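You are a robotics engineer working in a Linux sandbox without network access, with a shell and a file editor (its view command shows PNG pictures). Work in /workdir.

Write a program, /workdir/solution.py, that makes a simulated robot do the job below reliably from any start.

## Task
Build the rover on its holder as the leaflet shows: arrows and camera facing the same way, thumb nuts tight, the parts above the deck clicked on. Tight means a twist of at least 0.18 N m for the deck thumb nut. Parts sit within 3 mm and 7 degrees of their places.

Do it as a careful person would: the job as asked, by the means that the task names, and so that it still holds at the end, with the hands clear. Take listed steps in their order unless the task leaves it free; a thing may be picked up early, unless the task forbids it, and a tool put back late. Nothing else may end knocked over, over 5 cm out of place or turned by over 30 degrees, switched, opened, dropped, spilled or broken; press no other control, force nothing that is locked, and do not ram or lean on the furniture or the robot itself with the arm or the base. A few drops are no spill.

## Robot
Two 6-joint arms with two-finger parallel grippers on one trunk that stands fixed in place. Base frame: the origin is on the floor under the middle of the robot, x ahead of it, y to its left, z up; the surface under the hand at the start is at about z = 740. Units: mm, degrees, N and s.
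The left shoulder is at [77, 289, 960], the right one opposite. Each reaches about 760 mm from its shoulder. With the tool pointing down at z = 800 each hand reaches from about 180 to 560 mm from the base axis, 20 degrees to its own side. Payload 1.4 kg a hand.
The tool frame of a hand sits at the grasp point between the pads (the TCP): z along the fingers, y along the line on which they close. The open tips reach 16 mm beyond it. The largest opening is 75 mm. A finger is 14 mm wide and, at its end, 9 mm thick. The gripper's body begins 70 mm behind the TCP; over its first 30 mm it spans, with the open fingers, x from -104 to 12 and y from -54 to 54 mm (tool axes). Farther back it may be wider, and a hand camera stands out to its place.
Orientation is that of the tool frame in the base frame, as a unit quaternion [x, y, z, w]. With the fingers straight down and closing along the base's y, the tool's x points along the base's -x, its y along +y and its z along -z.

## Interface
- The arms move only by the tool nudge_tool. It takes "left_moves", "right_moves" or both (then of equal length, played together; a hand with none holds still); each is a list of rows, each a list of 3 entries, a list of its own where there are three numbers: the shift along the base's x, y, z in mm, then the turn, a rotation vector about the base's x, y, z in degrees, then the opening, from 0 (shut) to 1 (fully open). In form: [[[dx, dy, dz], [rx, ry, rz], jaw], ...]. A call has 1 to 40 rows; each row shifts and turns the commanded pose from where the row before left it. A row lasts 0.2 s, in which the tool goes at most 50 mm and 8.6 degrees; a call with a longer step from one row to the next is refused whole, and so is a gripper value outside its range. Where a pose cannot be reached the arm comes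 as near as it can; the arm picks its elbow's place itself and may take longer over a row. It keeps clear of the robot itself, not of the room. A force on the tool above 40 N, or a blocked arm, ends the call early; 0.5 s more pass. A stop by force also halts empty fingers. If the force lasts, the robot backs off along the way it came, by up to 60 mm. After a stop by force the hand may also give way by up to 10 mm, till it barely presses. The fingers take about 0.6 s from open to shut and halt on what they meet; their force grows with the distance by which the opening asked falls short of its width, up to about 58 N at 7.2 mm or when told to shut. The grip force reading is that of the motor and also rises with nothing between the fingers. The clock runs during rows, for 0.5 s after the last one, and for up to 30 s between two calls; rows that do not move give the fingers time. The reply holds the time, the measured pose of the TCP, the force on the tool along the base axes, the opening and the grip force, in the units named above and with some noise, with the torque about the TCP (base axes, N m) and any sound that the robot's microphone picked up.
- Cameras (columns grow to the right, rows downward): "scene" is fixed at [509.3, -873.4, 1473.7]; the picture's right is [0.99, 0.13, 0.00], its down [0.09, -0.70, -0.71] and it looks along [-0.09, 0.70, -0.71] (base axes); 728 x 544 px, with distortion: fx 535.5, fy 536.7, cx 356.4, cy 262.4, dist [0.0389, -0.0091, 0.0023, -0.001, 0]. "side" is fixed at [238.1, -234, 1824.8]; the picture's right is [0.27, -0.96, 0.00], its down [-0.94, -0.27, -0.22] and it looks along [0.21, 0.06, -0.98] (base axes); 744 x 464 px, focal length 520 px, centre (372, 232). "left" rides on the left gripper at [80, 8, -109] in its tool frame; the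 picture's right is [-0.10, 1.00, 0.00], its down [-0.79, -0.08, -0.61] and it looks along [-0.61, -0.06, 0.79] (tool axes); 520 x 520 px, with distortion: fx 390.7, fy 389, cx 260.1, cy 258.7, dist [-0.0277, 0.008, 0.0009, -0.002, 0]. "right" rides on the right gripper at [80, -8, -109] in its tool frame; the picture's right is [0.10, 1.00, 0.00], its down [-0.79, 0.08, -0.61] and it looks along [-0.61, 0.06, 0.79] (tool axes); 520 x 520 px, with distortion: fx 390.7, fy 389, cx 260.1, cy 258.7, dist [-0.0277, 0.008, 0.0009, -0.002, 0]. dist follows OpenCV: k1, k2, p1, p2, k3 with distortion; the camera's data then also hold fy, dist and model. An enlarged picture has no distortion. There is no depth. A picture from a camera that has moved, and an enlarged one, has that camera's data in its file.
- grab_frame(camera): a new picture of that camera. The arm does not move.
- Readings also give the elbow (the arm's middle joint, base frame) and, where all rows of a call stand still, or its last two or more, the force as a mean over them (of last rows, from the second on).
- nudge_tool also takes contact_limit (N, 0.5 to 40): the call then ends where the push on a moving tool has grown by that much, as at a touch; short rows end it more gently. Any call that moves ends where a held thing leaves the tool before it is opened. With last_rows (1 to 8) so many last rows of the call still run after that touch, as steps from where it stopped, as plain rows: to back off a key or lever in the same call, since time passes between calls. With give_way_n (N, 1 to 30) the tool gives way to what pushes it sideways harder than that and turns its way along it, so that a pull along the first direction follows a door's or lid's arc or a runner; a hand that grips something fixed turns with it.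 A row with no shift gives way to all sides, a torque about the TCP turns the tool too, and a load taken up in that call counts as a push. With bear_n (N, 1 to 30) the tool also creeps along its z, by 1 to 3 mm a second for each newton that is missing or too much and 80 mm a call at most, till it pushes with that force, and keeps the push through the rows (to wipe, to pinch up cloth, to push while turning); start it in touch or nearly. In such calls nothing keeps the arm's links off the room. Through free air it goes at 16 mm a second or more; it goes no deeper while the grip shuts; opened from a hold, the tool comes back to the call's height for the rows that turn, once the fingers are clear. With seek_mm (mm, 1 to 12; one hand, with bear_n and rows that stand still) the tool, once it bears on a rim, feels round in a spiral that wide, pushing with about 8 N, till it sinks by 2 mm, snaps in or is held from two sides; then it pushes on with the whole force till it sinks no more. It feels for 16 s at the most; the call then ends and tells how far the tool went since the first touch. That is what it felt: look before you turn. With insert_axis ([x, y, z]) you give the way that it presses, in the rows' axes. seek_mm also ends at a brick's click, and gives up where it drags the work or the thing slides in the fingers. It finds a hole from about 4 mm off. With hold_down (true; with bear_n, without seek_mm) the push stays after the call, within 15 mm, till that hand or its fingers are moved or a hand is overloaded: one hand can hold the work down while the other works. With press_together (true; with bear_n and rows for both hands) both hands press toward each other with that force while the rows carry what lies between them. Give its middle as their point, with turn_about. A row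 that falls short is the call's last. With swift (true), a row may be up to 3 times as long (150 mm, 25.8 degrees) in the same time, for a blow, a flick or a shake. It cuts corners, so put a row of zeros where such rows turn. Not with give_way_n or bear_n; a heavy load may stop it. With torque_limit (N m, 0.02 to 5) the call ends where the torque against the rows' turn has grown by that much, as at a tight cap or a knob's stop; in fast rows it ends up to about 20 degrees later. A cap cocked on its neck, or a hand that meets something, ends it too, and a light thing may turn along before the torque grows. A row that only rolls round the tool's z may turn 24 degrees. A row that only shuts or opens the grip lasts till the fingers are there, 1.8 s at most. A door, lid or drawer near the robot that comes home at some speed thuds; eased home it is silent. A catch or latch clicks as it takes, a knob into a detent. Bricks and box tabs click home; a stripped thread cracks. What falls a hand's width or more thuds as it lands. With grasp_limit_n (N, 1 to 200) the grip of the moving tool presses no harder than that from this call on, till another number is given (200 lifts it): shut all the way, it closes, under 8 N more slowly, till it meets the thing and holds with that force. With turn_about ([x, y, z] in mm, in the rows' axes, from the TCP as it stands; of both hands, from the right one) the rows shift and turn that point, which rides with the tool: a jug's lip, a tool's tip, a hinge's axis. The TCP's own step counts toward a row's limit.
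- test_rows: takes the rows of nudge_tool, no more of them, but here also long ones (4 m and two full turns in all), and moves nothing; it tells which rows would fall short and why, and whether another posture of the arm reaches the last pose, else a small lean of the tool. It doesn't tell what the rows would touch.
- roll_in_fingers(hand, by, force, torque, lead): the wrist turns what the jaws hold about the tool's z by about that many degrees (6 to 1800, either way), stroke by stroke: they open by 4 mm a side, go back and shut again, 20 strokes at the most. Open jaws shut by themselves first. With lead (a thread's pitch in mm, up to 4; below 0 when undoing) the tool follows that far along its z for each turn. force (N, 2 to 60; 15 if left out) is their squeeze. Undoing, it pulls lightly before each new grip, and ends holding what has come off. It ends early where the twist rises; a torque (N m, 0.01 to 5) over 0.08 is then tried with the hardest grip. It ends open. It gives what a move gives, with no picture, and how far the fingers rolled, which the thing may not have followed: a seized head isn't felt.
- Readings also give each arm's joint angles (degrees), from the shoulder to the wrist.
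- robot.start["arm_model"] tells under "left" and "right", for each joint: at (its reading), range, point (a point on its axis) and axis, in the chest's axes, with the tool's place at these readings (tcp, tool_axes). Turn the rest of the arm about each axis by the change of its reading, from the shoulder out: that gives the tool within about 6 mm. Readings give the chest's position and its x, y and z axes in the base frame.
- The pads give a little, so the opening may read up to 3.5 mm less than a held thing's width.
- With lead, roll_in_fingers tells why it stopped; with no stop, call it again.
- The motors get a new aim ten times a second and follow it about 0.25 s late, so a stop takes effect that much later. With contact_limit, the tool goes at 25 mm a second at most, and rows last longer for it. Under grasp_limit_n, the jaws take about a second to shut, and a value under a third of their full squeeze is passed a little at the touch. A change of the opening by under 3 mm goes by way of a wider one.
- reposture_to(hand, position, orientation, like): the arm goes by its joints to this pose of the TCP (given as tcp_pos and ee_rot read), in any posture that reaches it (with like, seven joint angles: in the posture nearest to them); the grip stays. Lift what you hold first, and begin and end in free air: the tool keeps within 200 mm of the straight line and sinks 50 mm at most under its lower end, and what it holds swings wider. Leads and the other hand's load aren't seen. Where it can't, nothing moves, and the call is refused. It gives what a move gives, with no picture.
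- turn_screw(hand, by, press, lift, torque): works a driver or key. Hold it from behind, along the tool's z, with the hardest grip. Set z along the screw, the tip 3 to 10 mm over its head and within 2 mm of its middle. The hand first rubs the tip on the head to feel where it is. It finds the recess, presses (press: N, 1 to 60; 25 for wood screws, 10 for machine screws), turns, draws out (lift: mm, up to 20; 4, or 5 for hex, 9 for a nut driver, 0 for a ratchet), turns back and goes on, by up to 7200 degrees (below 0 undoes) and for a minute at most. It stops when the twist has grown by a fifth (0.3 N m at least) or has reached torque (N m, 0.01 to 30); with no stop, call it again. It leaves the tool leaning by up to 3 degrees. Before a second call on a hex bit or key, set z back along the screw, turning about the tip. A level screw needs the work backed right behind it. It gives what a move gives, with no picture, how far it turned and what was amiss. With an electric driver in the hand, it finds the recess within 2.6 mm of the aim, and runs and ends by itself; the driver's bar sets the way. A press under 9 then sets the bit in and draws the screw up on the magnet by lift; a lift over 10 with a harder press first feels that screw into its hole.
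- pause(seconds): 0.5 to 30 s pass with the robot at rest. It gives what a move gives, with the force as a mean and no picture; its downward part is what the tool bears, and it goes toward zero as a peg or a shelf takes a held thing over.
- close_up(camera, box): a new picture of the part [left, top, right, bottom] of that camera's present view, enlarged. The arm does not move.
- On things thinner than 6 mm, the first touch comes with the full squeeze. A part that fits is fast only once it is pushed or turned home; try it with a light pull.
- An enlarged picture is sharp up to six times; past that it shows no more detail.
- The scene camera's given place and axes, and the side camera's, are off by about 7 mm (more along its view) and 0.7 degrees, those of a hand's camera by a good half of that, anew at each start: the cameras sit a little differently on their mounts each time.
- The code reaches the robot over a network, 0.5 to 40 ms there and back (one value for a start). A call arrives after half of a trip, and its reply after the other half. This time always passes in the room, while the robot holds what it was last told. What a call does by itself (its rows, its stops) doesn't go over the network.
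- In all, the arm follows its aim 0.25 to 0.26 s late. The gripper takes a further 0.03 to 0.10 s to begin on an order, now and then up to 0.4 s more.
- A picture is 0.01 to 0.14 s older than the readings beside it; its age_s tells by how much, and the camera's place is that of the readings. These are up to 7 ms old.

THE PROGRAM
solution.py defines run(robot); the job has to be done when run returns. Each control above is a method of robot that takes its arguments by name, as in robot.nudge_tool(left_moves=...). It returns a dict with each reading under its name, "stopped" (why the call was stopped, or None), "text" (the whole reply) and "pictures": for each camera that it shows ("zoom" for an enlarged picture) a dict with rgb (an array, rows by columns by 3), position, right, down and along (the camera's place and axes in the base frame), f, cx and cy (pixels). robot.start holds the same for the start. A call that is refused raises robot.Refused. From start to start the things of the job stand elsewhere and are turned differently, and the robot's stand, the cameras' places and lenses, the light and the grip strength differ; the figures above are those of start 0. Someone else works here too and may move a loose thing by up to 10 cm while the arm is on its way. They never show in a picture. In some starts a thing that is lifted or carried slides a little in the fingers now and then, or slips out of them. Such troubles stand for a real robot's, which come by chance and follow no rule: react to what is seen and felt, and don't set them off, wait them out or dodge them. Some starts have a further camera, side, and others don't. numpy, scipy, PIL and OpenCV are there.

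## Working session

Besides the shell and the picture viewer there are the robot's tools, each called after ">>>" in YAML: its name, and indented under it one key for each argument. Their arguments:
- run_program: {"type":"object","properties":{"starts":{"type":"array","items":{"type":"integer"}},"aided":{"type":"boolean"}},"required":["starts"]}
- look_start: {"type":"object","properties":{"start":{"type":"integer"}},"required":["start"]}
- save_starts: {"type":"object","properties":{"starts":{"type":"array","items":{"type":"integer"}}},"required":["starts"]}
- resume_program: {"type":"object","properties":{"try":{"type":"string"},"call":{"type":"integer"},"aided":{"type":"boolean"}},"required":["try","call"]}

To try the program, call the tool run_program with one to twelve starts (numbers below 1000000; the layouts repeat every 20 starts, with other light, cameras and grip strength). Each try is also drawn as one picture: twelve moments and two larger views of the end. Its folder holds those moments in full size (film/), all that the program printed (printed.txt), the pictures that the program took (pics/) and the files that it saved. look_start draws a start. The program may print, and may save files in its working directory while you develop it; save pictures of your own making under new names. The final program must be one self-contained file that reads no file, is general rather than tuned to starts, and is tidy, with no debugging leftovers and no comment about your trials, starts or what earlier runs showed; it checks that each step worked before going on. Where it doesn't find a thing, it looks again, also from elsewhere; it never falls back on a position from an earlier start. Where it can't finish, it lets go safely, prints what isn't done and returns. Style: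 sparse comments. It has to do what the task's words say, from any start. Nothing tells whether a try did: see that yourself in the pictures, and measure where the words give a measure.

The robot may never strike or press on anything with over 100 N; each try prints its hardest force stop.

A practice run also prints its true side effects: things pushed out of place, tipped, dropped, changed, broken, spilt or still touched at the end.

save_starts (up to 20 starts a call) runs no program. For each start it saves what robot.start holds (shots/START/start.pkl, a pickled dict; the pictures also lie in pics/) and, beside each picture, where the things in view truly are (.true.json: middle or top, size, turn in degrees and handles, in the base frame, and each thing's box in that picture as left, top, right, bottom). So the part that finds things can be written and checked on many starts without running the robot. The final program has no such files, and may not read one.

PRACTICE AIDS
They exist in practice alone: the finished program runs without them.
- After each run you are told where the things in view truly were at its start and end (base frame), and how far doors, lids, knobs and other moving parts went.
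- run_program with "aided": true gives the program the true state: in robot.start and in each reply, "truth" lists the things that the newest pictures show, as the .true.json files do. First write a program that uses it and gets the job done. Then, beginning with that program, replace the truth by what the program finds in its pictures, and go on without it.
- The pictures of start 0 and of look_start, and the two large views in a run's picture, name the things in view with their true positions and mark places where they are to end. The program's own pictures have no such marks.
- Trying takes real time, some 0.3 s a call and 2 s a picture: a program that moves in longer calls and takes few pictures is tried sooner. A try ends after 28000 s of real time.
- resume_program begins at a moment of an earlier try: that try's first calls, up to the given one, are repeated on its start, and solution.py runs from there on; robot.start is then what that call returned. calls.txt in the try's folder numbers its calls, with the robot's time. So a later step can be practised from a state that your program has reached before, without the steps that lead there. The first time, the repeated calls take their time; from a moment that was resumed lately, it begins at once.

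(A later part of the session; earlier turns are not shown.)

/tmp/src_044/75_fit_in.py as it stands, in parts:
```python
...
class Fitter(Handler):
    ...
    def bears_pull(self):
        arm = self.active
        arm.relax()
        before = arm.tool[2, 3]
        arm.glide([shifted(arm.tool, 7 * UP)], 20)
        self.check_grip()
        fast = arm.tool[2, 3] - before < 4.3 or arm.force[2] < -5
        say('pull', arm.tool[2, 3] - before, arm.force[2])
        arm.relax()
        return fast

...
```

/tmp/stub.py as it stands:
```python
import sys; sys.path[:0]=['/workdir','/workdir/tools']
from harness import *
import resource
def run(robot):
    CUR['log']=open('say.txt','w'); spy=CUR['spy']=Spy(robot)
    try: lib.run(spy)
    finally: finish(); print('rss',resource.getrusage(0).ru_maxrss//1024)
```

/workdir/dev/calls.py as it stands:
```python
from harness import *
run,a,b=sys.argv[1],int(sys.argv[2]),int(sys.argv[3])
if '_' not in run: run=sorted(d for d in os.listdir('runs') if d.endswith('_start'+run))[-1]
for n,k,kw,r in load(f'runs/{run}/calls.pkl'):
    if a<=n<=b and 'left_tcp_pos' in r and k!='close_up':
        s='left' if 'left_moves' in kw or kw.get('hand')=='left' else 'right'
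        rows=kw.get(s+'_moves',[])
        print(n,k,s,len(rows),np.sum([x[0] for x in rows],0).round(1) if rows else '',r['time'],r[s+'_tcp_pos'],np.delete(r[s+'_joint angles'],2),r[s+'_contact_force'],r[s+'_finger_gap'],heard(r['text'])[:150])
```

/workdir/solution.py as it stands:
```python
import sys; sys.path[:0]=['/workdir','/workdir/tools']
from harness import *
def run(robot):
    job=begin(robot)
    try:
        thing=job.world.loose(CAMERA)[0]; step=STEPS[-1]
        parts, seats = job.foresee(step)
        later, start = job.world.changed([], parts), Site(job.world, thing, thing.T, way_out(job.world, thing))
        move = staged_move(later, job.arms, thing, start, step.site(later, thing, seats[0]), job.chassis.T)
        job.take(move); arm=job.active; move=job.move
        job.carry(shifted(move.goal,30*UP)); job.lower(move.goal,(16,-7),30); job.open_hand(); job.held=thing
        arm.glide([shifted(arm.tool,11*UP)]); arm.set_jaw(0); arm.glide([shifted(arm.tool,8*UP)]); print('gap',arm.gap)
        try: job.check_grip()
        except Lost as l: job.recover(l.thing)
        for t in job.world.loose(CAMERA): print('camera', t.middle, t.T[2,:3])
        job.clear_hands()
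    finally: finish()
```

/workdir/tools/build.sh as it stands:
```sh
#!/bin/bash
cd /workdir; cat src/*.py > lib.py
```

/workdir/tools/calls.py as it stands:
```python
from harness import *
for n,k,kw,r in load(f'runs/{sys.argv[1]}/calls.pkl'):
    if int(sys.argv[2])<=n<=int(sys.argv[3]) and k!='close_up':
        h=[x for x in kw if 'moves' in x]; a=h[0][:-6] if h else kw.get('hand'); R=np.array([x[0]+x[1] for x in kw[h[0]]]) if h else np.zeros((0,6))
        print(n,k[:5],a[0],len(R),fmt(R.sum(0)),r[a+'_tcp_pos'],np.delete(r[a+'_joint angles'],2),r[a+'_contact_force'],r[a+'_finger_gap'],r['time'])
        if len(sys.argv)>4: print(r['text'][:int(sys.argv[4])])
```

```bash
cd /workdir; for r in runs/04[0246]_*; do awk -v r=$r '/== /{k=$3} / pull /{print k, $3, $4}' $r/say.txt; done | sort -k1,1 -k2,2n | awk '{a[$1]=a[$1] sprintf(" %.1f/%.0f",$2,$3)} END{for(k in a) print k, a[k]}' | cut -c1-1900
```

```text
camera  6.1/-2 6.3/-2 6.4/-2 6.6/-2 7.0/-2 7.2/-2 7.2/-1 7.6/-1 7.8/-2 7.9/-1 8.6/-2 10.6/-3
battery  5.7/-3 7.5/-4
spacer  6.6/-1 8.3/-2
driver  5.2/-2 5.3/-1 5.8/-1 6.1/-1 6.5/-2 6.6/-2 6.9/-2 7.1/-2 7.3/-2 8.1/-3 8.3/-1 8.4/-1 8.8/-1
wheel  6.2/-3 6.6/-3 7.1/-2 7.6/-2
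thumb  -0.5/-8 -0.5/-3 -0.4/-6 -0.4/-7 -0.3/-4 -0.3/-7 -0.3/-2 -0.3/-4 -0.3/-4 -0.3/-7 -0.3/-3 -0.2/-6 -0.2/-3 -0.2/-6 -0.2/-8 -0.1/-6 -0.1/-7 -0.1/-7 -0.0/-7 -0.0/-6 -0.0/-5 -0.0/-7 -0.0/-7 -0.0/-9 0.0/-6 0.1/-6 0.1/-8 0.1/-6 0.1/-6 0.1/-9 0.2/-8 0.2/-7 0.2/-7 0.2/-7 0.2/-7 0.2/-8 0.3/-6 0.3/-7 0.3/-8 0.3/-6 0.3/-6 0.3/-6 0.3/-7 0.3/-6 0.3/-7 0.3/-4 0.3/-6 0.4/-6 0.4/-6 0.4/-8 0.4/-5 0.4/-8 0.5/-3 0.5/-7 0.5/-8 0.5/-6 0.5/-1 0.5/-6 0.5/-6 0.5/-9 0.5/-7 0.5/-5 0.5/-6 0.6/-6 0.6/-8 0.6/-7 0.6/-7 0.6/-5 0.6/-8 0.6/-7 0.6/-8 0.6/-9 0.6/-5 0.6/-6 0.6/-8 0.6/-5 0.6/-7 0.6/-6 0.7/-4 0.7/-9 0.7/-6 0.7/-8 0.7/-6 0.7/-6 0.8/-8 0.8/-8 0.8/-6 0.8/-9 0.8/-6 0.8/-7 0.8/-7 0.8/-8 0.8/-6 0.8/-7 0.8/-8 0.8/-6 0.9/-7 0.9/-4 0.9/-6 0.9/-8 1.0/-6 1.0/-7 1.0/-6 1.0/-6 1.1/-7 1.1/-7 1.1/-8 1.1/-6 1.1/-6 1.2/-6 1.2/-4 1.3/-6 1.6/-6 1.7/-6 2.2/-4 2.3/-4 2.3/-6 2.5/-7 2.7/-6 3.5/-6 5.2/-5 5.9/-6 6.7/-2 9.6/-2 11.9/-0 14.6/-0 23.9/-1
mast  4.6/-4 6.1/-3 6.4/-2 6.8/-2 6.8/-3 7.5/-2 7.6/-2 7.7/-3
stop  7.0/-2 7.4/-1
```

```bash
cd /workdir; sed -i 's/before < 4.3 or/before < 3.4 or/' src/75_fit_in.py; grep -n "before < " src/75_fit_in.py; tools/build.sh; sed -i 's/11\*UP/19*UP/' solution.py
```

```text
142:        fast = arm.tool[2, 3] - before < 3.4 or arm.force[2] < -5
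```

>>> resume_program:
  try: "046_start347"
  call: 66

```text
start 347: the program ran to its end; ended at 201 s after 33 calls; force stops 0; side effects: none; picture: runs/050_start347/film.png
truly, at the start (base frame, mm): wheel drive middle [638.0, 328.0, 762.0], turned -131.0 degrees; wheel drive middle [504.0, 151.0, 762.0], turned 146.0 degrees; wheel drive middle [759.0, 128.0, 762.0], turned -91.0 degrees; battery pack middle [452.0, 40.0, 752.0], turned -24.0 degrees; deck spacer middle [419.0, 320.0, 760.0], turned -102.0 degrees; deck spacer middle [354.0, 275.0, 760.0], turned -46.0 degrees; deck spacer middle [408.0, 150.0, 760.0], turned 97.0 degrees; rover deck middle [406.0, -397.0, 754.0], turned -88.0 degrees; deck thumb nut middle [533.0, 21.0, 747.0], turned -48.0 degrees; deck thumb nut middle [353.0, 179.0, 747.0], turned -105.0 degrees; deck thumb nut middle [527.0, 278.0, 747.0], turned 174.0 degrees; driver board middle [580.0, -331.0, 749.0], turned -83.0 degrees; camera mast middle [485.0, -591.0, 787.0], turned -149.0 degrees; mast camera middle [649.0, -63.0, 763.0], turned -116.0 degrees; stop button middle [641.0, -479.0, 755.0], turned -33.0 degrees; rover chassis middle [450.0, -130.0, 793.0], turned -90.0 degrees
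truly, at the end (base frame, mm): wheel drive middle [638.0, 328.0, 762.0], turned -131.0 degrees; wheel drive middle [504.0, 151.0, 762.0], turned 146.0 degrees; wheel drive middle [759.0, 128.0, 762.0], turned -91.0 degrees; battery pack middle [452.0, 40.0, 752.0], turned -24.0 degrees; deck spacer middle [419.0, 320.0, 760.0], turned -102.0 degrees; deck spacer middle [354.0, 275.0, 760.0], turned -46.0 degrees; deck spacer middle [408.0, 150.0, 760.0], turned 97.0 degrees; rover deck middle [406.0, -397.0, 754.0], turned -88.0 degrees; deck thumb nut middle [533.0, 21.0, 747.0], turned -48.0 degrees; deck thumb nut middle [353.0, 179.0, 747.0], turned -105.0 degrees; deck thumb nut middle [527.0, 278.0, 747.0], turned 174.0 degrees; driver board middle [580.0, -331.0, 749.0], turned -83.0 degrees; camera mast middle [485.0, -591.0, 787.0], turned -149.0 degrees; mast camera middle [361.0, 88.0, 763.0], turned -57.0 degrees; stop button middle [641.0, -479.0, 755.0], turned -33.0 degrees; rover chassis middle [450.0, -130.0, 793.0], turned -90.0 degrees
gap 16.4
camera [361.18 107.57 762.72] [-0.01 -0.01  1.  ]
calls 99 cpu 4
```

```bash
cd /workdir; cat runs/050_start347/say.txt | cut -c1-200; ./py dev/calls.py 050_start347 80 110 | cut -c1-200
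```

```text
70 refit camera [-0.9 -3.4 2.2 0.5 -0.7 1.0] 0.70 0.99 1.00
72 at grasp [8.4 -3.9 8.8 -2.4 -1.1 -1.6] 0.66 0.98 2.34
74 at grasp [-4.0 -2.7 -0.7 0.2 0.4 -0.4] 0.69 0.99 1.95
76 at grasp [2.5 -0.2 -0.2 -1.3 -1.1 -0.1] 0.74 0.98 2.36
78 closed 1.30
81    at [3.7 5.5 1.9 -0.3 1.7 0.0]
86 closed in 16.40
90 slid 0.09 [2.5 0.8 -0.3 0.1 -1.0 0.3]
90 hold [16.5 3.3 10.7 -0.8 -5.5 0.4] 0.60 0.93 0.99
92 slid 0.66 [17.5 3.5 11.7 -0.6 -5.5 0.4]
92 hold [15.4 3.8 13.9 0.0 0.1 0.3] 0.80 0.98 0.99
93    at [-0.6 1.4 2.7 -0.0 0.9 -0.3]
96 LOST camera [359.4 105.4 763.0]
98 hunt camera
98 refit wheel drive [2.1 -2.4 3.7 -6.5 1.4 0.3] 0.64 0.85 1.00
98 refit battery [1.7 -4.0 -0.3 -1.7 -0.2 0.7] 0.67 0.93 1.00
98 refit thumb nut [-1.6 6.5 -0.4 0.3 0.0 -5.4] 0.63 0.81 1.00
98 refit spacer [2.6 10.1 -0.6 1.6 -0.1 -22.6] 0.67 0.99 0.97
98 noticed camera [361.3 107.8 739.7] [-0.0 -0.0 1.0] 0.76 0.96
80 nudge_tool right 19 [-302.7  152.8  -47.8] 163.2 [351.1, 92.7, 815.9] [ 54.8  32.  113.8 -11.6  96.3   9.1] [-0.3, 0.5, 1.7] 24.7 
81 nudge_tool right 10 [ -2.2  -0.  -38. ] 165.8 [354.6, 96.1, 786.2] [ 54.7  37.3 114.9 -19.3  96.4   8.9] [-1.7, -0.7, 4.5] 24.7 
82 nudge_tool right 2 [ 7.2  7.  19.8] 166.7 [355.5, 96.0, 787.2] [ 54.7  37.2 114.9 -19.3  96.5   8.9] [0.4, 0.2, 0.4] 24.7 
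83 nudge_tool right 1 [0. 0. 0.] 167.7 [355.5, 96.0, 787.4] [ 54.7  37.1 114.9 -19.3  96.5   8.9] [0.0, -0.2, -0.1] 40.8 
84 nudge_tool right 6 [ 4.6  4.7 34.8] 169.4 [355.7, 95.2, 807.4] [ 54.6  33.9 114.4 -15.4  96.5   8.8] [-0.4, -0.1, -1.4] 40.8 
85 nudge_tool right 1 [0. 0. 0.] 170.4 [355.5, 95.6, 807.7] [ 54.6  33.9 114.4 -15.5  96.5   8.8] [1.2, 1.3, -0.1] 16.4 
86 nudge_tool right 6 [-0.4 -0.8  8.3] 172.1 [354.1, 93.7, 813.2] [ 54.6  32.7 114.3 -13.7  96.5   8.8] [0.4, 0.3, -3.1] 16.4 
87 nudge_tool right 8 [-2.  -3.3 35.4] 174.3 [353.1, 91.5, 847.8] [ 54.6  27.6 112.3  -6.1  96.5   8.7] [0.0, 0.0, -1.5] 16.4 
88 reposture_to right 0  175.1 [353.2, 91.7, 848.3] [ 54.6  27.6 112.2  -6.   96.5   8.7] [0.1, 0.7, -1.8] 16.4 
89 nudge_tool right 17 [ -8.7  -4.  -69. ] 179.1 [350.2, 95.7, 806.3] [ 62.6  49.2  78.   41.8 130.6  76.5] [-0.4, 0.2, 0.0] 16.4 
91 nudge_tool right 28 [11.2 -2.6 20.8] 185.6 [361.5, 93.1, 828.3] [ 43.9  47.8  75.1  45.3  50.1 -75.4] [0.0, -0.2, 1.3] 16.4 
93 nudge_tool right 10 [  2.   -5.9 -35.7] 188.4 [365.3, 90.3, 804.2] [ 41.2  51.   77.6  40.4  42.8 -77.8] [1.1, -1.3, 5.5] 16.4 
94 nudge_tool right 2 [ 4.2  5.9 23.6] 189.3 [364.9, 90.9, 805.6] [ 41.2  50.8  77.6  40.5  42.8 -77.8] [-0.9, -0.4, 0.3] 16.4 
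95 nudge_tool right 1 [0. 0. 0.] 190.3 [364.9, 91.0, 805.7] [ 41.3  50.8  77.6  40.5  42.8 -77.8] [-0.9, -0.2, 0.4] 33.5 
96 nudge_tool right 8 [ 3.5  3.5 56.7] 192.5 [366.4, 90.6, 846.9] [ 41.1  47.3  74.   47.6  42.8 -77.9] [1.1, 1.0, -1.5] 33.5 
97 nudge_tool right 11 [  18.7 -151.9   35.8] 195.2 [390.4, -50.2, 893.2] [ 31.2  27.   91.2  50.4  62.2 -63.8] [2.7, 1.4, 0.4] 33.5 
99 nudge_tool right 20 [-123.4 -389.9   80.5] 201.0 [271.8, -446.8, 976.7] [-29.8   5.  100.1  74.9  90.1 -29.9] [2.2, -1.4, 0.5] 33.5 
```

```bash
cd /workdir; cp -r src /tmp/src_051; cp /tmp/stub.py solution.py; tools/build.sh
```

```text
(no output)
```

>>> run_program:
  starts: [350,351,352,353,354,355,356,357,358,359,367,366]

```text
start 350: the program ran to its end; ended at 1786 s after 809 calls; force stops 0; side effects: none; picture: runs/051_start350/film.png
truly, at the start (base frame, mm): wheel drive middle [593.0, 375.0, 762.0], turned 14.0 degrees; wheel drive middle [516.0, 73.0, 762.0], turned 57.0 degrees; wheel drive middle [529.0, 222.0, 762.0], turned 13.0 degrees; battery pack middle [338.0, 35.0, 752.0], turned 90.0 degrees; deck spacer middle [327.0, -196.0, 760.0], turned 89.0 degrees; deck spacer middle [404.0, 239.0, 760.0], turned 121.0 degrees; deck spacer middle [443.0, 77.0, 760.0], turned 107.0 degrees; rover deck middle [477.0, -408.0, 754.0], turned 85.0 degrees; deck thumb nut middle [462.0, 284.0, 747.0], turned -24.0 degrees; deck thumb nut middle [570.0, 294.0, 747.0], turned -8.0 degrees; deck thumb nut middle [778.0, 145.0, 747.0], turned 16.0 degrees; driver board middle [619.0, -215.0, 749.0], turned -161.0 degrees; camera mast middle [753.0, -494.0, 787.0], turned 145.0 degrees; mast camera middle [490.0, -620.0, 763.0], turned 41.0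 degrees; stop button middle [660.0, -398.0, 755.0], turned 32.0 degrees; rover chassis middle [450.0, -130.0, 793.0], turned -90.0 degrees
truly, at the end (base frame, mm): wheel drive middle [541.0, -122.0, 782.0], turned -1.0 degrees; wheel drive middle [404.0, -58.0, 782.0], turned 120.0 degrees; wheel drive middle [417.0, -208.0, 782.0], turned -120.0 degrees; battery pack middle [450.0, -129.0, 782.0], turned 90.0 degrees; deck spacer middle [367.0, -128.0, 790.0], turned 9.0 degrees; deck spacer middle [499.0, -55.0, 790.0], turned -52.0 degrees; deck spacer middle [496.0, -205.0, 790.0], turned -145.0 degrees; rover deck middle [450.0, -129.0, 823.0], turned -91.0 degrees; deck thumb nut middle [367.0, -129.0, 822.0], turned -67.0 degrees; deck thumb nut middle [497.0, -205.0, 822.0], turned -170.0 degrees; deck thumb nut middle [498.0, -54.0, 822.0], turned 54.0 degrees; driver board middle [506.0, -130.0, 828.0], turned -90.0 degrees; camera mast middle [450.0, -129.0, 863.0], turned -1.0 degrees; mast camera middle [450.0, -129.0, 923.0], turned -90.0 degrees; stop button middle [432.0, -179.0, 831.0], turned -176.0 degrees; rover chassis middle [450.0, -129.0, 793.0], turned -90.0 degrees
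The rover is built.
calls 809 cpu 68
rss 373

start 351: the program ran to its end; ended at 1955 s after 942 calls; force stops 0; side effects: none; picture: runs/051_start351/film.png
truly, at the start (base frame, mm): wheel drive middle [421.0, 324.0, 762.0], turned 13.0 degrees; wheel drive middle [668.0, 193.0, 762.0], turned -1.0 degrees; wheel drive middle [506.0, 79.0, 762.0], turned -51.0 degrees; battery pack middle [352.0, 228.0, 752.0], turned 5.0 degrees; deck spacer middle [351.0, 144.0, 760.0], turned -30.0 degrees; deck spacer middle [422.0, 23.0, 760.0], turned -113.0 degrees; deck spacer middle [533.0, 209.0, 760.0], turned -71.0 degrees; rover deck middle [435.0, -394.0, 754.0], turned -100.0 degrees; deck thumb nut middle [398.0, 170.0, 747.0], turned 55.0 degrees; deck thumb nut middle [361.0, -3.0, 747.0], turned 33.0 degrees; deck thumb nut middle [534.0, 285.0, 747.0], turned -35.0 degrees; driver board middle [354.0, -163.0, 749.0], turned -162.0 degrees; camera mast middle [699.0, -430.0, 787.0], turned -115.0 degrees; mast camera middle [633.0, -166.0, 763.0], turned -34.0 degrees; stop button middle [640.0, -229.0, 755.0], turned -17.0 degrees; rover chassis middle [450.0, -130.0, 793.0], turned -90.0 degrees
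truly, at the end (base frame, mm): wheel drive middle [404.0, -58.0, 782.0], turned 120.0 degrees; wheel drive middle [541.0, -122.0, 782.0], turned 0.0 degrees; wheel drive middle [417.0, -208.0, 782.0], turned -120.0 degrees; battery pack middle [450.0, -130.0, 782.0], turned -91.0 degrees; deck spacer middle [497.0, -205.0, 790.0], turned -69.0 degrees; deck spacer middle [367.0, -129.0, 790.0], turned 25.0 degrees; deck spacer middle [498.0, -54.0, 790.0], turned -177.0 degrees; rover deck middle [450.0, -129.0, 823.0], turned -90.0 degrees; deck thumb nut middle [497.0, -205.0, 822.0], turned 17.0 degrees; deck thumb nut middle [367.0, -129.0, 822.0], turned 55.0 degrees; deck thumb nut middle [498.0, -54.0, 822.0], turned -135.0 degrees; driver board middle [506.0, -129.0, 828.0], turned -91.0 degrees; camera mast middle [450.0, -129.0, 863.0], turned 90.0 degrees; mast camera middle [449.0, -129.0, 923.0], turned -90.0 degrees; stop button middle [431.0, -179.0, 831.0], turned -176.0 degrees; rover chassis middle [450.0, -130.0, 793.0], turned -90.0 degrees
The rover is built.
calls 942 cpu 90
rss 361

start 352: the program ran to its end; ended at 1762 s after 810 calls; force stops 0; side effects: none; picture: runs/051_start352/film.png
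truly, at the start (base frame, mm): wheel drive middle [450.0, 226.0, 762.0], turned -8.0 degrees; wheel drive middle [599.0, 141.0, 772.0], turned -176.0 degrees; wheel drive middle [605.0, 56.0, 772.0], turned -176.0 degrees; battery pack middle [471.0, 89.0, 752.0], turned -180.0 degrees; deck spacer middle [585.0, -229.0, 760.0], turned -5.0 degrees; deck spacer middle [682.0, 169.0, 760.0], turned 132.0 degrees; deck spacer middle [534.0, 50.0, 760.0], turned 155.0 degrees; rover deck middle [487.0, -378.0, 754.0], turned -10.0 degrees; deck thumb nut middle [397.0, 45.0, 747.0], turned -26.0 degrees; deck thumb nut middle [407.0, 305.0, 747.0], turned -142.0 degrees; deck thumb nut middle [334.0, 113.0, 747.0], turned -151.0 degrees; driver board middle [569.0, -81.0, 749.0], turned 26.0 degrees; camera mast middle [351.0, -537.0, 787.0], turned 27.0 degrees; mast camera middle [710.0, -394.0, 763.0], turned -53.0 degrees; stop button middle [455.0, -596.0, 755.0], turned -128.0 degrees; rover chassis middle [450.0, -130.0, 793.0], turned -90.0 degrees
truly, at the end (base frame, mm): wheel drive middle [417.0, -208.0, 782.0], turned -120.0 degrees; wheel drive middle [404.0, -58.0, 782.0], turned 120.0 degrees; wheel drive middle [541.0, -122.0, 782.0], turned 0.0 degrees; battery pack middle [450.0, -129.0, 782.0], turned -90.0 degrees; deck spacer middle [367.0, -129.0, 790.0], turned 120.0 degrees; deck spacer middle [498.0, -54.0, 790.0], turned -173.0 degrees; deck spacer middle [497.0, -205.0, 790.0], turned -20.0 degrees; rover deck middle [449.0, -130.0, 823.0], turned -90.0 degrees; deck thumb nut middle [367.0, -129.0, 822.0], turned -76.0 degrees; deck thumb nut middle [498.0, -54.0, 822.0], turned 172.0 degrees; deck thumb nut middle [497.0, -205.0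, 822.0], turned -8.0 degrees; driver board middle [505.0, -130.0, 828.0], turned 90.0 degrees; camera mast middle [449.0, -130.0, 863.0], turned 89.0 degrees; mast camera middle [449.0, -130.0, 923.0], turned -90.0 degrees; stop button middle [431.0, -180.0, 831.0], turned 94.0 degrees; rover chassis middle [450.0, -130.0, 793.0], turned -90.0 degrees
The rover is built.
calls 810 cpu 69
rss 376

start 353: the program ran to its end; ended at 1696 s after 773 calls; force stops 0; side effects: none; picture: runs/051_start353/film.png
truly, at the start (base frame, mm): wheel drive middle [440.0, 235.0, 762.0], turned -71.0 degrees; wheel drive middle [680.0, 179.0, 762.0], turned -157.0 degrees; wheel drive middle [622.0, -104.0, 762.0], turned 119.0 degrees; battery pack middle [417.0, 74.0, 752.0], turned -5.0 degrees; deck spacer middle [488.0, 50.0, 760.0], turned 119.0 degrees; deck spacer middle [316.0, -102.0, 760.0], turned 91.0 degrees; deck spacer middle [333.0, 356.0, 760.0], turned -55.0 degrees; rover deck middle [431.0, -470.0, 754.0], turned -91.0 degrees; deck thumb nut middle [442.0, 5.0, 747.0], turned 114.0 degrees; deck thumb nut middle [491.0, 102.0, 747.0], turned -164.0 degrees; deck thumb nut middle [402.0, 140.0, 747.0], turned -71.0 degrees; driver board middle [618.0, -258.0, 749.0], turned 104.0 degrees; camera mast middle [665.0, -571.0, 787.0], turned 13.0 degrees; mast camera middle [576.0, -448.0, 763.0], turned -175.0 degrees; stop button middle [578.0, -556.0, 755.0], turned -150.0 degrees; rover chassis middle [450.0, -130.0, 793.0], turned -90.0 degrees
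truly, at the end (base frame, mm): wheel drive middle [404.0, -58.0, 782.0], turned 119.0 degrees; wheel drive middle [541.0, -122.0, 782.0], turned 0.0 degrees; wheel drive middle [417.0, -208.0, 782.0], turned -120.0 degrees; battery pack middle [450.0, -130.0, 782.0], turned 90.0 degrees; deck spacer middle [496.0, -205.0, 790.0], turned -124.0 degrees; deck spacer middle [367.0, -129.0, 790.0], turned -69.0 degrees; deck spacer middle [498.0, -54.0, 790.0], turned 66.0 degrees; rover deck middle [450.0, -129.0, 823.0], turned -91.0 degrees; deck thumb nut middle [367.0, -129.0, 822.0], turned 96.0 degrees; deck thumb nut middle [498.0, -55.0, 822.0], turned -166.0 degrees; deck thumb nut middle [497.0, -205.0, 822.0], turned -51.0 degrees; driver board middle [506.0, -130.0, 828.0], turned 90.0 degrees; camera mast middle [450.0, -129.0, 863.0], turned 180.0 degrees; mast camera middle [449.0, -129.0, 923.0], turned -89.0 degrees; stop button middle [431.0, -179.0, 831.0], turned 91.0 degrees; rover chassis middle [450.0, -130.0, 793.0], turned -90.0 degrees
The rover is built.
calls 773 cpu 65
rss 381

start 354: the program ran to its end; ended at 1635 s after 750 calls; force stops 0; side effects: none; picture: runs/051_start354/film.png
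truly, at the start (base frame, mm): wheel drive middle [622.0, 230.0, 765.0], turned -68.0 degrees; wheel drive middle [551.0, 131.0, 772.0], turned 179.0 degrees; wheel drive middle [618.0, -59.0, 762.0], turned 2.0 degrees; battery pack middle [349.0, 206.0, 752.0], turned 33.0 degrees; deck spacer middle [635.0, 46.0, 760.0], turned -120.0 degrees; deck spacer middle [506.0, 240.0, 760.0], turned -114.0 degrees; deck spacer middle [396.0, 86.0, 760.0], turned 15.0 degrees; rover deck middle [396.0, -436.0, 754.0], turned -91.0 degrees; deck thumb nut middle [467.0, 32.0, 747.0], turned -16.0 degrees; deck thumb nut middle [375.0, 11.0, 747.0], turned 115.0 degrees; deck thumb nut middle [293.0, -109.0, 747.0], turned 1.0 degrees; driver board middle [542.0, -276.0, 749.0], turned -103.0 degrees; camera mast middle [652.0, -582.0, 787.0], turned -19.0 degrees; mast camera middle [680.0, -492.0, 763.0], turned 41.0 degrees; stop button middle [566.0, -531.0, 755.0], turned -59.0 degrees; rover chassis middle [400.0, -180.0, 793.0], turned -90.0 degrees
truly, at the end (base frame, mm): wheel drive middle [367.0, -259.0, 782.0], turned -120.0 degrees; wheel drive middle [354.0, -109.0, 782.0], turned 120.0 degrees; wheel drive middle [490.0, -173.0, 782.0], turned 0.0 degrees; battery pack middle [400.0, -180.0, 782.0], turned 90.0 degrees; deck spacer middle [447.0, -105.0, 790.0], turned 19.0 degrees; deck spacer middle [447.0, -256.0, 790.0], turned -53.0 degrees; deck spacer middle [316.0, -180.0, 790.0], turned 2.0 degrees; rover deck middle [399.0, -181.0, 823.0], turned -90.0 degrees; deck thumb nut middle [448.0, -105.0, 822.0], turned -56.0 degrees; deck thumb nut middle [317.0, -179.0, 822.0], turned -129.0 degrees; deck thumb nut middle [447.0, -256.0, 822.0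], turned -9.0 degrees; driver board middle [455.0, -181.0, 828.0], turned -90.0 degrees; camera mast middle [399.0, -181.0, 863.0], turned 0.0 degrees; mast camera middle [399.0, -181.0, 923.0], turned -90.0 degrees; stop button middle [381.0, -231.0, 831.0], turned 94.0 degrees; rover chassis middle [400.0, -180.0, 793.0], turned -90.0 degrees
The rover is built.
calls 750 cpu 63
rss 375

start 355: the program ran to its end; ended at 1730 s after 800 calls; force stops 0; side effects: none; picture: runs/051_start355/film.png
truly, at the start (base frame, mm): wheel drive middle [334.0, 297.0, 762.0], turned 51.0 degrees; wheel drive middle [537.0, 263.0, 762.0], turned 115.0 degrees; wheel drive middle [514.0, 39.0, 771.0], turned -141.0 degrees; battery pack middle [352.0, 171.0, 752.0], turned 24.0 degrees; deck spacer middle [607.0, -5.0, 760.0], turned -118.0 degrees; deck spacer middle [685.0, 114.0, 760.0], turned -150.0 degrees; deck spacer middle [320.0, -15.0, 760.0], turned 33.0 degrees; rover deck middle [427.0, -457.0, 754.0], turned 108.0 degrees; deck thumb nut middle [270.0, 82.0, 747.0], turned 83.0 degrees; deck thumb nut middle [371.0, 26.0, 747.0], turned 165.0 degrees; deck thumb nut middle [640.0, 64.0, 747.0], turned -147.0 degrees; driver board middle [576.0, -181.0, 749.0], turned 136.0 degrees; camera mast middle [551.0, -261.0, 787.0], turned -29.0 degrees; mast camera middle [413.0, -657.0, 763.0], turned 90.0 degrees; stop button middle [606.0, -460.0, 755.0], turned -28.0 degrees; wheel rest middle [547.0, 77.0, 750.0], turned -93.0 degrees
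truly, at the end (base frame, mm): wheel drive middle [490.0, -172.0, 782.0], turned 0.0 degrees; wheel drive middle [367.0, -259.0, 782.0], turned -120.0 degrees; wheel drive middle [354.0, -109.0, 782.0], turned 120.0 degrees; battery pack middle [400.0, -180.0, 782.0], turned 90.0 degrees; deck spacer middle [447.0, -256.0, 790.0], turned -23.0 degrees; deck spacer middle [448.0, -104.0, 790.0], turned 5.0 degrees; deck spacer middle [317.0, -179.0, 790.0], turned -53.0 degrees; rover deck middle [400.0, -180.0, 823.0], turned -90.0 degrees; deck thumb nut middle [317.0, -179.0, 822.0], turned -174.0 degrees; deck thumb nut middle [447.0, -255.0, 822.0], turned 152.0 degrees; deck thumb nut middle [448.0, -104.0, 822.0], turned -177.0 degrees; driver board middle [456.0, -181.0, 828.0], turned -91.0 degrees; camera mast middle [400.0, -180.0, 863.0], turned 0.0 degrees; mast camera middle [399.0, -180.0, 923.0], turned -88.0 degrees; stop button middle [381.0, -230.0, 831.0], turned 2.0 degrees; rover chassis middle [400.0, -179.0, 793.0], turned -90.0 degrees
The rover is built.
calls 800 cpu 77
rss 375

start 356: the program ran to its end; ended at 1691 s after 764 calls; force stops 0; side effects: none; picture: runs/051_start356/film.png
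truly, at the start (base frame, mm): wheel drive middle [446.0, 255.0, 762.0], turned -102.0 degrees; wheel drive middle [621.0, -93.0, 762.0], turned 29.0 degrees; wheel drive middle [617.0, 48.0, 772.0], turned -177.0 degrees; battery pack middle [515.0, 45.0, 752.0], turned -103.0 degrees; deck spacer middle [645.0, 263.0, 760.0], turned -152.0 degrees; deck spacer middle [367.0, 165.0, 760.0], turned -85.0 degrees; deck spacer middle [381.0, 55.0, 760.0], turned 94.0 degrees; rover deck middle [426.0, -411.0, 754.0], turned -103.0 degrees; deck thumb nut middle [589.0, 333.0, 747.0], turned -135.0 degrees; deck thumb nut middle [453.0, 83.0, 747.0], turned -83.0 degrees; deck thumb nut middle [435.0, 169.0, 747.0], turned -118.0 degrees; driver board middle [622.0, -230.0, 749.0], turned -138.0 degrees; camera mast middle [713.0, -395.0, 787.0], turned 17.0 degrees; mast camera middle [468.0, -672.0, 763.0], turned -73.0 degrees; stop button middle [654.0, -473.0, 755.0], turned -55.0 degrees; rover chassis middle [450.0, -130.0, 793.0], turned -90.0 degrees
truly, at the end (base frame, mm): wheel drive middle [404.0, -58.0, 782.0], turned 120.0 degrees; wheel drive middle [417.0, -208.0, 782.0], turned -120.0 degrees; wheel drive middle [541.0, -122.0, 782.0], turned -1.0 degrees; battery pack middle [450.0, -129.0, 782.0], turned -90.0 degrees; deck spacer middle [498.0, -54.0, 790.0], turned -162.0 degrees; deck spacer middle [496.0, -206.0, 790.0], turned 97.0 degrees; deck spacer middle [367.0, -129.0, 790.0], turned -143.0 degrees; rover deck middle [450.0, -130.0, 823.0], turned -91.0 degrees; deck thumb nut middle [498.0, -55.0, 822.0], turned -13.0 degrees; deck thumb nut middle [367.0, -129.0, 822.0], turned -134.0 degrees; deck thumb nut middle [497.0,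 -205.0, 822.0], turned -175.0 degrees; driver board middle [506.0, -130.0, 828.0], turned -91.0 degrees; camera mast middle [450.0, -130.0, 863.0], turned -1.0 degrees; mast camera middle [449.0, -130.0, 923.0], turned -91.0 degrees; stop button middle [431.0, -179.0, 831.0], turned -178.0 degrees; rover chassis middle [450.0, -130.0, 793.0], turned -90.0 degrees
The rover is built.
calls 764 cpu 64
rss 380

start 357: the program ran to its end; ended at 1352 s after 577 calls; force stops 0; side effects: none; picture: runs/051_start357/film.png
truly, at the start (base frame, mm): wheel drive middle [445.0, 327.0, 762.0], turned -22.0 degrees; wheel drive middle [642.0, 135.0, 771.0], turned 17.0 degrees; wheel drive middle [441.0, 224.0, 762.0], turned 0.0 degrees; battery pack middle [496.0, 32.0, 752.0], turned 167.0 degrees; deck spacer middle [370.0, 254.0, 760.0], turned -145.0 degrees; deck spacer middle [415.0, 107.0, 760.0], turned 9.0 degrees; deck spacer middle [305.0, 65.0, 760.0], turned 19.0 degrees; rover deck middle [420.0, -430.0, 754.0], turned -92.0 degrees; deck thumb nut middle [428.0, -29.0, 747.0], turned -167.0 degrees; deck thumb nut middle [365.0, 87.0, 747.0], turned -124.0 degrees; deck thumb nut middle [639.0, -35.0, 747.0], turned -109.0 degrees; driver board middle [606.0, -320.0, 749.0], turned 13.0 degrees; camera mast middle [432.0, -588.0, 787.0], turned -8.0 degrees; mast camera middle [657.0, -446.0, 763.0], turned 34.0 degrees; stop button middle [496.0, -588.0, 755.0], turned -177.0 degrees; rover chassis middle [450.0, -130.0, 793.0], turned -90.0 degrees
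truly, at the end (base frame, mm): wheel drive middle [404.0, -58.0, 782.0], turned 119.0 degrees; wheel drive middle [540.0, -123.0, 782.0], turned 0.0 degrees; wheel drive middle [417.0, -209.0, 782.0], turned -120.0 degrees; battery pack middle [450.0, -130.0, 782.0], turned -91.0 degrees; deck spacer middle [498.0, -55.0, 790.0], turned 4.0 degrees; deck spacer middle [496.0, -205.0, 790.0], turned -68.0 degrees; deck spacer middle [366.0, -129.0, 790.0], turned -58.0 degrees; rover deck middle [449.0, -130.0, 823.0], turned -91.0 degrees; deck thumb nut middle [425.0, -38.0, 747.0], turned -160.0 degrees; deck thumb nut middle [497.0, -206.0, 822.0], turned 169.0 degrees; deck thumb nut middle [367.0, -129.0, 822.0], turned 44.0 degrees; driver board middle [606.0, -320.0, 749.0], turned 13.0 degrees; camera mast middle [432.0, -588.0, 787.0], turned -8.0 degrees; mast camera middle [657.0, -446.0, 763.0], turned 34.0 degrees; stop button middle [496.0, -588.0, 755.0], turned -177.0 degrees; rover chassis middle [450.0, -130.0, 793.0], turned -90.0 degrees
Interrupted: a thumb nut lies where no hand can take it
Interrupted: a thumb nut lies where no hand can take it
Interrupted: a thumb nut lies where no hand can take it
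Not fitted: 1 x thumb nut, 1 x stop button, 1 x driver board, 1 x mast, 1 x camera.
calls 577 cpu 162
rss 440

start 358: the program ran to its end; ended at 1697 s after 778 calls; force stops 0; side effects: none; picture: runs/051_start358/film.png
truly, at the start (base frame, mm): wheel drive middle [533.0, 293.0, 762.0], turned 21.0 degrees; wheel drive middle [562.0, 49.0, 772.0], turned 177.0 degrees; wheel drive middle [570.0, -261.0, 762.0], turned 89.0 degrees; battery pack middle [371.0, 29.0, 752.0], turned 65.0 degrees; deck spacer middle [465.0, 45.0, 760.0], turned -40.0 degrees; deck spacer middle [454.0, 92.0, 760.0], turned -28.0 degrees; deck spacer middle [723.0, 107.0, 760.0], turned 67.0 degrees; rover deck middle [364.0, -514.0, 754.0], turned 91.0 degrees; deck thumb nut middle [370.0, 198.0, 747.0], turned 118.0 degrees; deck thumb nut middle [308.0, 150.0, 747.0], turned 64.0 degrees; deck thumb nut middle [357.0, -61.0, 747.0], turned 135.0 degrees; driver board middle [310.0, -220.0, 749.0], turned -77.0 degrees; camera mast middle [555.0, -178.0, 787.0], turned -19.0 degrees; mast camera middle [620.0, -356.0, 763.0], turned -32.0 degrees; stop button middle [593.0, -528.0, 755.0], turned 161.0 degrees; wheel rest middle [574.0, 56.0, 750.0], turned -93.0 degrees
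truly, at the end (base frame, mm): wheel drive middle [491.0, -172.0, 782.0], turned 0.0 degrees; wheel drive middle [354.0, -109.0, 782.0], turned 120.0 degrees; wheel drive middle [367.0, -259.0, 782.0], turned -120.0 degrees; battery pack middle [400.0, -180.0, 782.0], turned -90.0 degrees; deck spacer middle [316.0, -180.0, 790.0], turned -1.0 degrees; deck spacer middle [447.0, -255.0, 790.0], turned -21.0 degrees; deck spacer middle [447.0, -104.0, 790.0], turned -151.0 degrees; rover deck middle [399.0, -180.0, 823.0], turned -90.0 degrees; deck thumb nut middle [448.0, -105.0, 822.0], turned 86.0 degrees; deck thumb nut middle [447.0, -255.0, 822.0], turned -162.0 degrees; deck thumb nut middle [317.0, -179.0, 822.0], turned -112.0 degrees; driver board middle [455.0, -180.0, 828.0], turned 90.0 degrees; camera mast middle [399.0, -180.0, 863.0], turned 0.0 degrees; mast camera middle [399.0, -180.0, 923.0], turned -89.0 degrees; stop button middle [381.0, -230.0, 831.0], turned 3.0 degrees; rover chassis middle [400.0, -180.0, 793.0], turned -90.0 degrees
The rover is built.
calls 778 cpu 89
rss 367

start 359: the program ran to its end; ended at 1844 s after 853 calls; force stops 0; side effects: none; picture: runs/051_start359/film.png
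truly, at the start (base frame, mm): wheel drive middle [382.0, 304.0, 762.0], turned -100.0 degrees; wheel drive middle [623.0, 272.0, 772.0], turned -32.0 degrees; wheel drive middle [511.0, 152.0, 762.0], turned 34.0 degrees; battery pack middle [631.0, -176.0, 752.0], turned 71.0 degrees; deck spacer middle [302.0, -92.0, 760.0], turned 86.0 degrees; deck spacer middle [333.0, 41.0, 760.0], turned -123.0 degrees; deck spacer middle [413.0, 192.0, 760.0], turned 105.0 degrees; rover deck middle [514.0, -433.0, 754.0], turned -90.0 degrees; deck thumb nut middle [492.0, 271.0, 747.0], turned 62.0 degrees; deck thumb nut middle [511.0, 52.0, 747.0], turned 86.0 degrees; deck thumb nut middle [401.0, 125.0, 747.0], turned 118.0 degrees; driver board middle [606.0, -17.0, 749.0], turned -167.0 degrees; camera mast middle [660.0, -373.0, 787.0], turned 170.0 degrees; mast camera middle [657.0, -307.0, 763.0], turned 129.0 degrees; stop button middle [729.0, -395.0, 755.0], turned 46.0 degrees; rover chassis middle [450.0, -130.0, 793.0], turned -90.0 degrees
truly, at the end (base frame, mm): wheel drive middle [404.0, -58.0, 782.0], turned 120.0 degrees; wheel drive middle [417.0, -208.0, 782.0], turned -120.0 degrees; wheel drive middle [541.0, -122.0, 782.0], turned 0.0 degrees; battery pack middle [450.0, -129.0, 782.0], turned 90.0 degrees; deck spacer middle [496.0, -205.0, 790.0], turned 169.0 degrees; deck spacer middle [498.0, -54.0, 790.0], turned -124.0 degrees; rover deck middle [450.0, -130.0, 823.0], turned -90.0 degrees; deck thumb nut middle [497.0, -205.0, 822.0], turned 3.0 degrees; deck thumb nut middle [498.0, -55.0, 822.0], turned 130.0 degrees; deck thumb nut middle [367.0, -129.0, 822.0], turned 61.0 degrees; driver board middle [506.0, -130.0, 828.0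], turned -90.0 degrees; camera mast middle [450.0, -130.0, 863.0], turned -90.0 degrees; mast camera middle [449.0, -130.0, 923.0], turned -90.0 degrees; stop button middle [431.0, -180.0, 831.0], turned -87.0 degrees; rover chassis middle [450.0, -130.0, 793.0], turned -90.0 degrees
The rover is built.
calls 853 cpu 87
rss 363

start 367: the program ran to its end; ended at 1696 s after 786 calls; force stops 0; side effects: none; picture: runs/051_start367/film.png
truly, at the start (base frame, mm): wheel drive middle [638.0, 328.0, 762.0], turned -131.0 degrees; wheel drive middle [504.0, 151.0, 762.0], turned 146.0 degrees; wheel drive middle [759.0, 128.0, 762.0], turned -91.0 degrees; battery pack middle [452.0, 40.0, 752.0], turned -24.0 degrees; deck spacer middle [419.0, 320.0, 760.0], turned -102.0 degrees; deck spacer middle [354.0, 275.0, 760.0], turned -46.0 degrees; deck spacer middle [408.0, 150.0, 760.0], turned 97.0 degrees; rover deck middle [406.0, -397.0, 754.0], turned -88.0 degrees; deck thumb nut middle [533.0, 21.0, 747.0], turned -48.0 degrees; deck thumb nut middle [353.0, 179.0, 747.0], turned -105.0 degrees; deck thumb nut middle [527.0, 278.0, 747.0], turned 174.0 degrees; driver board middle [580.0, -331.0, 749.0], turned -83.0 degrees; camera mast middle [485.0, -591.0, 787.0], turned -149.0 degrees; mast camera middle [649.0, -63.0, 763.0], turned -116.0 degrees; stop button middle [641.0, -479.0, 755.0], turned -33.0 degrees; rover chassis middle [450.0, -130.0, 793.0], turned -90.0 degrees
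truly, at the end (base frame, mm): wheel drive middle [417.0, -209.0, 782.0], turned -121.0 degrees; wheel drive middle [404.0, -58.0, 782.0], turned 119.0 degrees; wheel drive middle [540.0, -122.0, 782.0], turned 0.0 degrees; deck spacer middle [367.0, -129.0, 790.0], turned -52.0 degrees; deck spacer middle [498.0, -54.0, 790.0], turned -137.0 degrees; deck spacer middle [496.0, -206.0, 790.0], turned -73.0 degrees; rover deck middle [449.0, -129.0, 823.0], turned -91.0 degrees; deck thumb nut middle [367.0, -129.0, 822.0], turned -93.0 degrees; deck thumb nut middle [498.0, -55.0, 822.0], turned -74.0 degrees; deck thumb nut middle [497.0, -205.0, 822.0], turned 171.0 degrees; driver board middle [505.0, -130.0, 828.0], turned 90.0 degrees; camera mast middle [449.0, -129.0, 863.0], turned -90.0 degrees; mast camera middle [449.0, -129.0, 923.0], turned -90.0 degrees; stop button middle [431.0, -179.0, 831.0], turned 3.0 degrees; rover chassis middle [450.0, -130.0, 793.0], turned -90.0 degrees; servo driver box middle [444.0, 790.0, 748.0], turned -15.0 degrees
The rover is built.
calls 786 cpu 66
rss 349

start 366: the program ran to its end; ended at 1840 s after 848 calls; force stops 0; side effects: none; picture: runs/051_start366/film.png
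truly, at the start (base frame, mm): wheel drive middle [569.0, 314.0, 762.0], turned -75.0 degrees; wheel drive middle [540.0, 115.0, 765.0], turned 104.0 degrees; wheel drive middle [643.0, -48.0, 762.0], turned -171.0 degrees; battery pack middle [422.0, 293.0, 752.0], turned 64.0 degrees; deck spacer middle [371.0, 96.0, 760.0], turned -118.0 degrees; deck spacer middle [399.0, 223.0, 760.0], turned -133.0 degrees; deck spacer middle [332.0, -4.0, 760.0], turned 5.0 degrees; rover deck middle [442.0, -445.0, 754.0], turned -99.0 degrees; deck thumb nut middle [339.0, -146.0, 747.0], turned -81.0 degrees; deck thumb nut middle [387.0, 145.0, 747.0], turned 136.0 degrees; deck thumb nut middle [383.0, -66.0, 747.0], turned 126.0 degrees; driver board middle [599.0, -180.0, 749.0], turned -41.0 degrees; camera mast middle [672.0, -187.0, 787.0], turned 90.0 degrees; mast camera middle [603.0, -492.0, 763.0], turned -147.0 degrees; stop button middle [612.0, -369.0, 755.0], turned 171.0 degrees; rover chassis middle [450.0, -180.0, 793.0], turned -90.0 degrees
truly, at the end (base frame, mm): wheel drive middle [540.0, -172.0, 782.0], turned 0.0 degrees; wheel drive middle [404.0, -108.0, 782.0], turned 119.0 degrees; wheel drive middle [417.0, -258.0, 782.0], turned -120.0 degrees; battery pack middle [450.0, -179.0, 782.0], turned 90.0 degrees; deck spacer middle [367.0, -179.0, 790.0], turned -155.0 degrees; deck spacer middle [498.0, -105.0, 790.0], turned -150.0 degrees; deck spacer middle [497.0, -255.0, 790.0], turned -85.0 degrees; rover deck middle [450.0, -180.0, 823.0], turned -91.0 degrees; deck thumb nut middle [497.0, -255.0, 822.0], turned -77.0 degrees; deck thumb nut middle [498.0, -105.0, 822.0], turned 170.0 degrees; deck thumb nut middle [367.0, -179.0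, 822.0], turned 159.0 degrees; driver board middle [506.0, -181.0, 828.0], turned -91.0 degrees; camera mast middle [450.0, -180.0, 863.0], turned 89.0 degrees; mast camera middle [449.0, -180.0, 923.0], turned -91.0 degrees; stop button middle [431.0, -230.0, 831.0], turned 92.0 degrees; rover chassis middle [450.0, -180.0, 793.0], turned -90.0 degrees
The rover is built.
calls 848 cpu 93
rss 928
```

```bash
cd /workdir; python3 tools/digest.py 051_start357; grep -n "nut" runs/051_start357/say.txt | grep -v "hold\|regrip" | head -90 | cut -c1-190
```

```text
##### 051_start357
61 t128 drag nut r:
70 t145 drag nut r: LOST 
82 t166 drag nut r: LOST ??????????
132 t263 aside nut r:ggg C-2 hv
151 t298 battery r s0 c1.0 8/8:ggg C-1 hvvh!
174 t350 drive l s1 c1.8 19/0:gg C0 hvh!
194 t387 drive l sN c2.5 3/3:ggg C-0 hv
212 t414 drive r s2 c0.7 12/8:ggg C-1 hvh!
233 t449 drive l sN c6.3 34/57:ggg<stopped in row 1 (left hand)> C-0 hv
254 t482 drive r s0 c1.4 27/8:gg C-1 hvrh!
274 t516 spacer r s0 c0.2 2/0:gg C-2 hvvvvvh!
296 t551 spacer r s1 c0.5 8/8:ggg C-2 hvvvvvh!
320 t592 spacer l sN c0.8 1/0:gg C-1 hv
337 t620 spacer r s2 c0.5 8/8:gg C-2 hvvvrrrrvvh! I
369 t685 deck r s0 c0.3 1/0:gg C-1 hvvh!
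389 t717 nut r s0 c0.4 0/0:gg C-2 hvvvp0oooooooooTttttttttt
470 t971 nut r s1 c0.4 0/0:ggg C-2 hvvvp1oooooooooTtttttttttttt
556 t1225 nut l sN c6.7 29/52:
560 t1235 nut l sN c6.5 6/8: LOST  FAILED  I FAILED  I FAILED
8:59 noticed thumb nut [425.7 -20.7 740.2] [-0.0 -0.0 1.0] 0.68 0.83
10:59 noticed thumb nut [639.4 -21.5 739.3] [-0.0 -0.0 1.0] 0.92 0.74
11:59 noticed thumb nut [362.0 97.3 740.1] [-0.0 0.0 1.0] 0.83 0.88
15:61 == drag thumb nut [425.8 -20.6 747.4] right [35.7 53.2 75.5 39.5 85.7 11.2] [-80.0 0.0 0.0] 128.30
17:63 refit thumb nut [-0.1 0.8 0.6 0.0 -0.3 -0.6] 0.97 0.91 0.67
20:65 refit thumb nut [-0.7 -0.5 1.0 0.1 -0.7 -0.5] 0.93 0.94 0.68
24:70 refit thumb nut [28.5 -2.1 -1.9 -0.1 -0.0 0.4] 0.08 0.46 1.00
26:70 == drag thumb nut [383.2 -48.7 758.6] right [35.4 38.9 97.8 30.5 89.7 30.5] [-77.3 20.7 0.0] 144.80
28:72 refit thumb nut [6.3 3.4 -9.8 0.0 0.0 0.0] 0.00 0.00 0.00
29:72 noticed thumb nut [426.4 -21.2 740.0] [0.0 -0.0 1.0] 0.85 0.89
31:74 refit thumb nut [3.2 -8.7 1.4 0.8 -1.8 0.0] 0.31 0.68 0.86
35:79 refit thumb nut [8.7 -16.3 -19.9 -0.8 -2.3 0.2] 0.04 0.36 1.00
37:79 LOST thumb nut [327.0 -42.6 758.6]
40:82 == drag thumb nut [426.4 -21.2 747.2] right [35.1 51.9 78.2 37.2 89.6 30.2] [-80.0 0.0 0.0] 166.30
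42:84 refit thumb nut [-0.8 -0.2 1.0 0.0 -0.1 0.3] 0.94 0.92 0.75
45:86 refit thumb nut [0.0 -0.5 0.3 -0.2 -0.4 -3.5] 0.92 0.93 0.79
49:91 refit thumb nut [20.7 -10.0 -1.6 0.0 -0.1 0.2] 0.16 0.49 0.99
51:91 LOST thumb nut [367.6 -27.9 748.5]
55:95 hunt thumb nut
56:95 refit thumb nut [2.2 1.4 -0.6 -0.2 0.2 0.3] 0.92 0.86 1.00
59:95 aloft thumb nut [323.2 -90.2 775.4] [-0.8 -0.1 0.6] 0.71 0.86 1.00
60:95 aloft thumb nut [387.9 -110.7 769.9] [-0.0 0.3 1.0] 0.21 0.16 1.00
62:97 hunt thumb nut
64:97 aloft thumb nut [389.3 -219.5 783.3] [-0.9 -0.0 0.4] 0.53 0.50 0.90
66:100 hunt thumb nut
68:100 refit thumb nut [-2.5 -0.7 -0.1 -0.2 -0.1 -3.0] 0.86 0.86 1.00
72:102 hunt thumb nut
75:102 refit thumb nut [0.6 -2.0 0.9 0.5 0.2 1.9] 0.73 0.92 0.64
78:102 aloft thumb nut [352.2 -90.2 806.1] [-1.0 -0.0 -0.0] 0.58 1.00 1.00
80:104 hunt thumb nut
82:104 refit thumb nut [0.0 -0.0 -0.4 0.0 0.0 0.0] 0.00 0.00 0.00
85:104 aloft thumb nut [375.1 -128.5 793.1] [-0.1 0.0 1.0] 0.08 0.03 0.79
87:106 hunt thumb nut
89:106 refit thumb nut [-0.2 1.2 -0.9 0.4 0.0 2.0] 0.75 0.89 1.00
92:110 hunt thumb nut
94:114 hunt thumb nut
96:114 aloft thumb nut [386.0 -210.0 788.9] [-0.0 -0.1 1.0] 0.09 0.30 0.81
97:114 aloft thumb nut [362.3 -95.3 772.0] [0.1 -0.0 1.0] 0.19 0.11 1.00
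98:128 hunt thumb nut
101:128 hunt thumb nut
105:128 noticed thumb nut [501.9 477.4 749.9] [-1.0 -0.1 0.3] 0.83 0.89
106:128 noticed thumb nut [426.2 -33.4 747.7] [-0.3 -0.3 -0.9] 0.79 0.94
107:130 refit thumb nut [0.9 -15.9 14.6 -6.2 -0.1 0.5] 0.53 0.98 1.00
109:132 refit thumb nut [0.2 -0.7 -1.1 0.8 -5.2 -4.9] 0.64 0.92 1.00
110:132 == aside thumb nut [639.4 -21.4 746.5] right 4.15 [336.0 -280.0 740.0] 262.90
111:136 refit thumb nut [-3.3 0.8 3.5 0.5 -0.9 2.3] 0.96 0.96 1.00
157:216 refit thumb nut [-3.9 -0.3 1.9 0.1 -0.2 0.6] 0.74 0.90 1.00
192:276 refit thumb nut [2.9 1.0 -1.0 -0.1 -0.0 -1.8] 0.97 0.94 1.00
209:298 refit thumb nut [-2.6 -0.6 0.1 -0.2 0.2 -0.4] 0.71 0.70 0.70
235:341 refit thumb nut [4.0 -0.7 -0.4 -0.1 -0.2 0.1] 0.98 0.94 1.00
279:389 == thumb nut [346.0 -274.6 747.2] right seat 0 0.41 0.00 0.00 717.10 False
281:392 refit thumb nut [0.5 2.0 -0.1 -0.0 -0.6 1.5] 0.95 0.97 1.00
321:470 == thumb nut [362.6 96.6 747.4] right seat 1 0.41 0.47 0.00 970.80 False
322:472 refit thumb nut [-4.2 0.3 1.1 -0.1 -0.1 -0.6] 0.94 0.96 1.00
365:556 == thumb nut [519.1 496.7 755.7] left seat None 6.67 29.34 52.50 1225.20 False
366:560 refit thumb nut [2.6 -17.4 4.4 -0.8 4.9 0.2] 0.50 0.98 1.00
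367:560 == thumb nut [536.6 501.5 755.3] left seat None 6.48 5.76 7.50 1235.00 False
368:562 refit thumb nut [-0.2 -8.9 3.3 0.1 -7.1 -0.3] 0.15 0.78 1.00
370:562 LOST thumb nut [536.6 501.5 755.3]
386:lib.Unfinished: a thumb nut lies where no hand can take it
392:567 inspect thumb nut [-0.0 0.9 1.0 -0.1 -1.0 0.0] 0.90 0.93 1.00
393:567 inspect thumb nut [0.2 0.9 0.3 0.2 -0.4 0.0] 0.90 0.87 1.00
409:lib.Unfinished: a thumb nut lies where no hand can take it
415:573 inspect thumb nut [-0.1 0.9 1.0 -0.3 -1.0 0.0] 0.93 0.93 1.00
416:573 inspect thumb nut [0.1 0.8 0.3 0.1 -0.4 0.0] 0.87 0.87 1.00
432:lib.Unfinished: a thumb nut lies where no hand can take it
```

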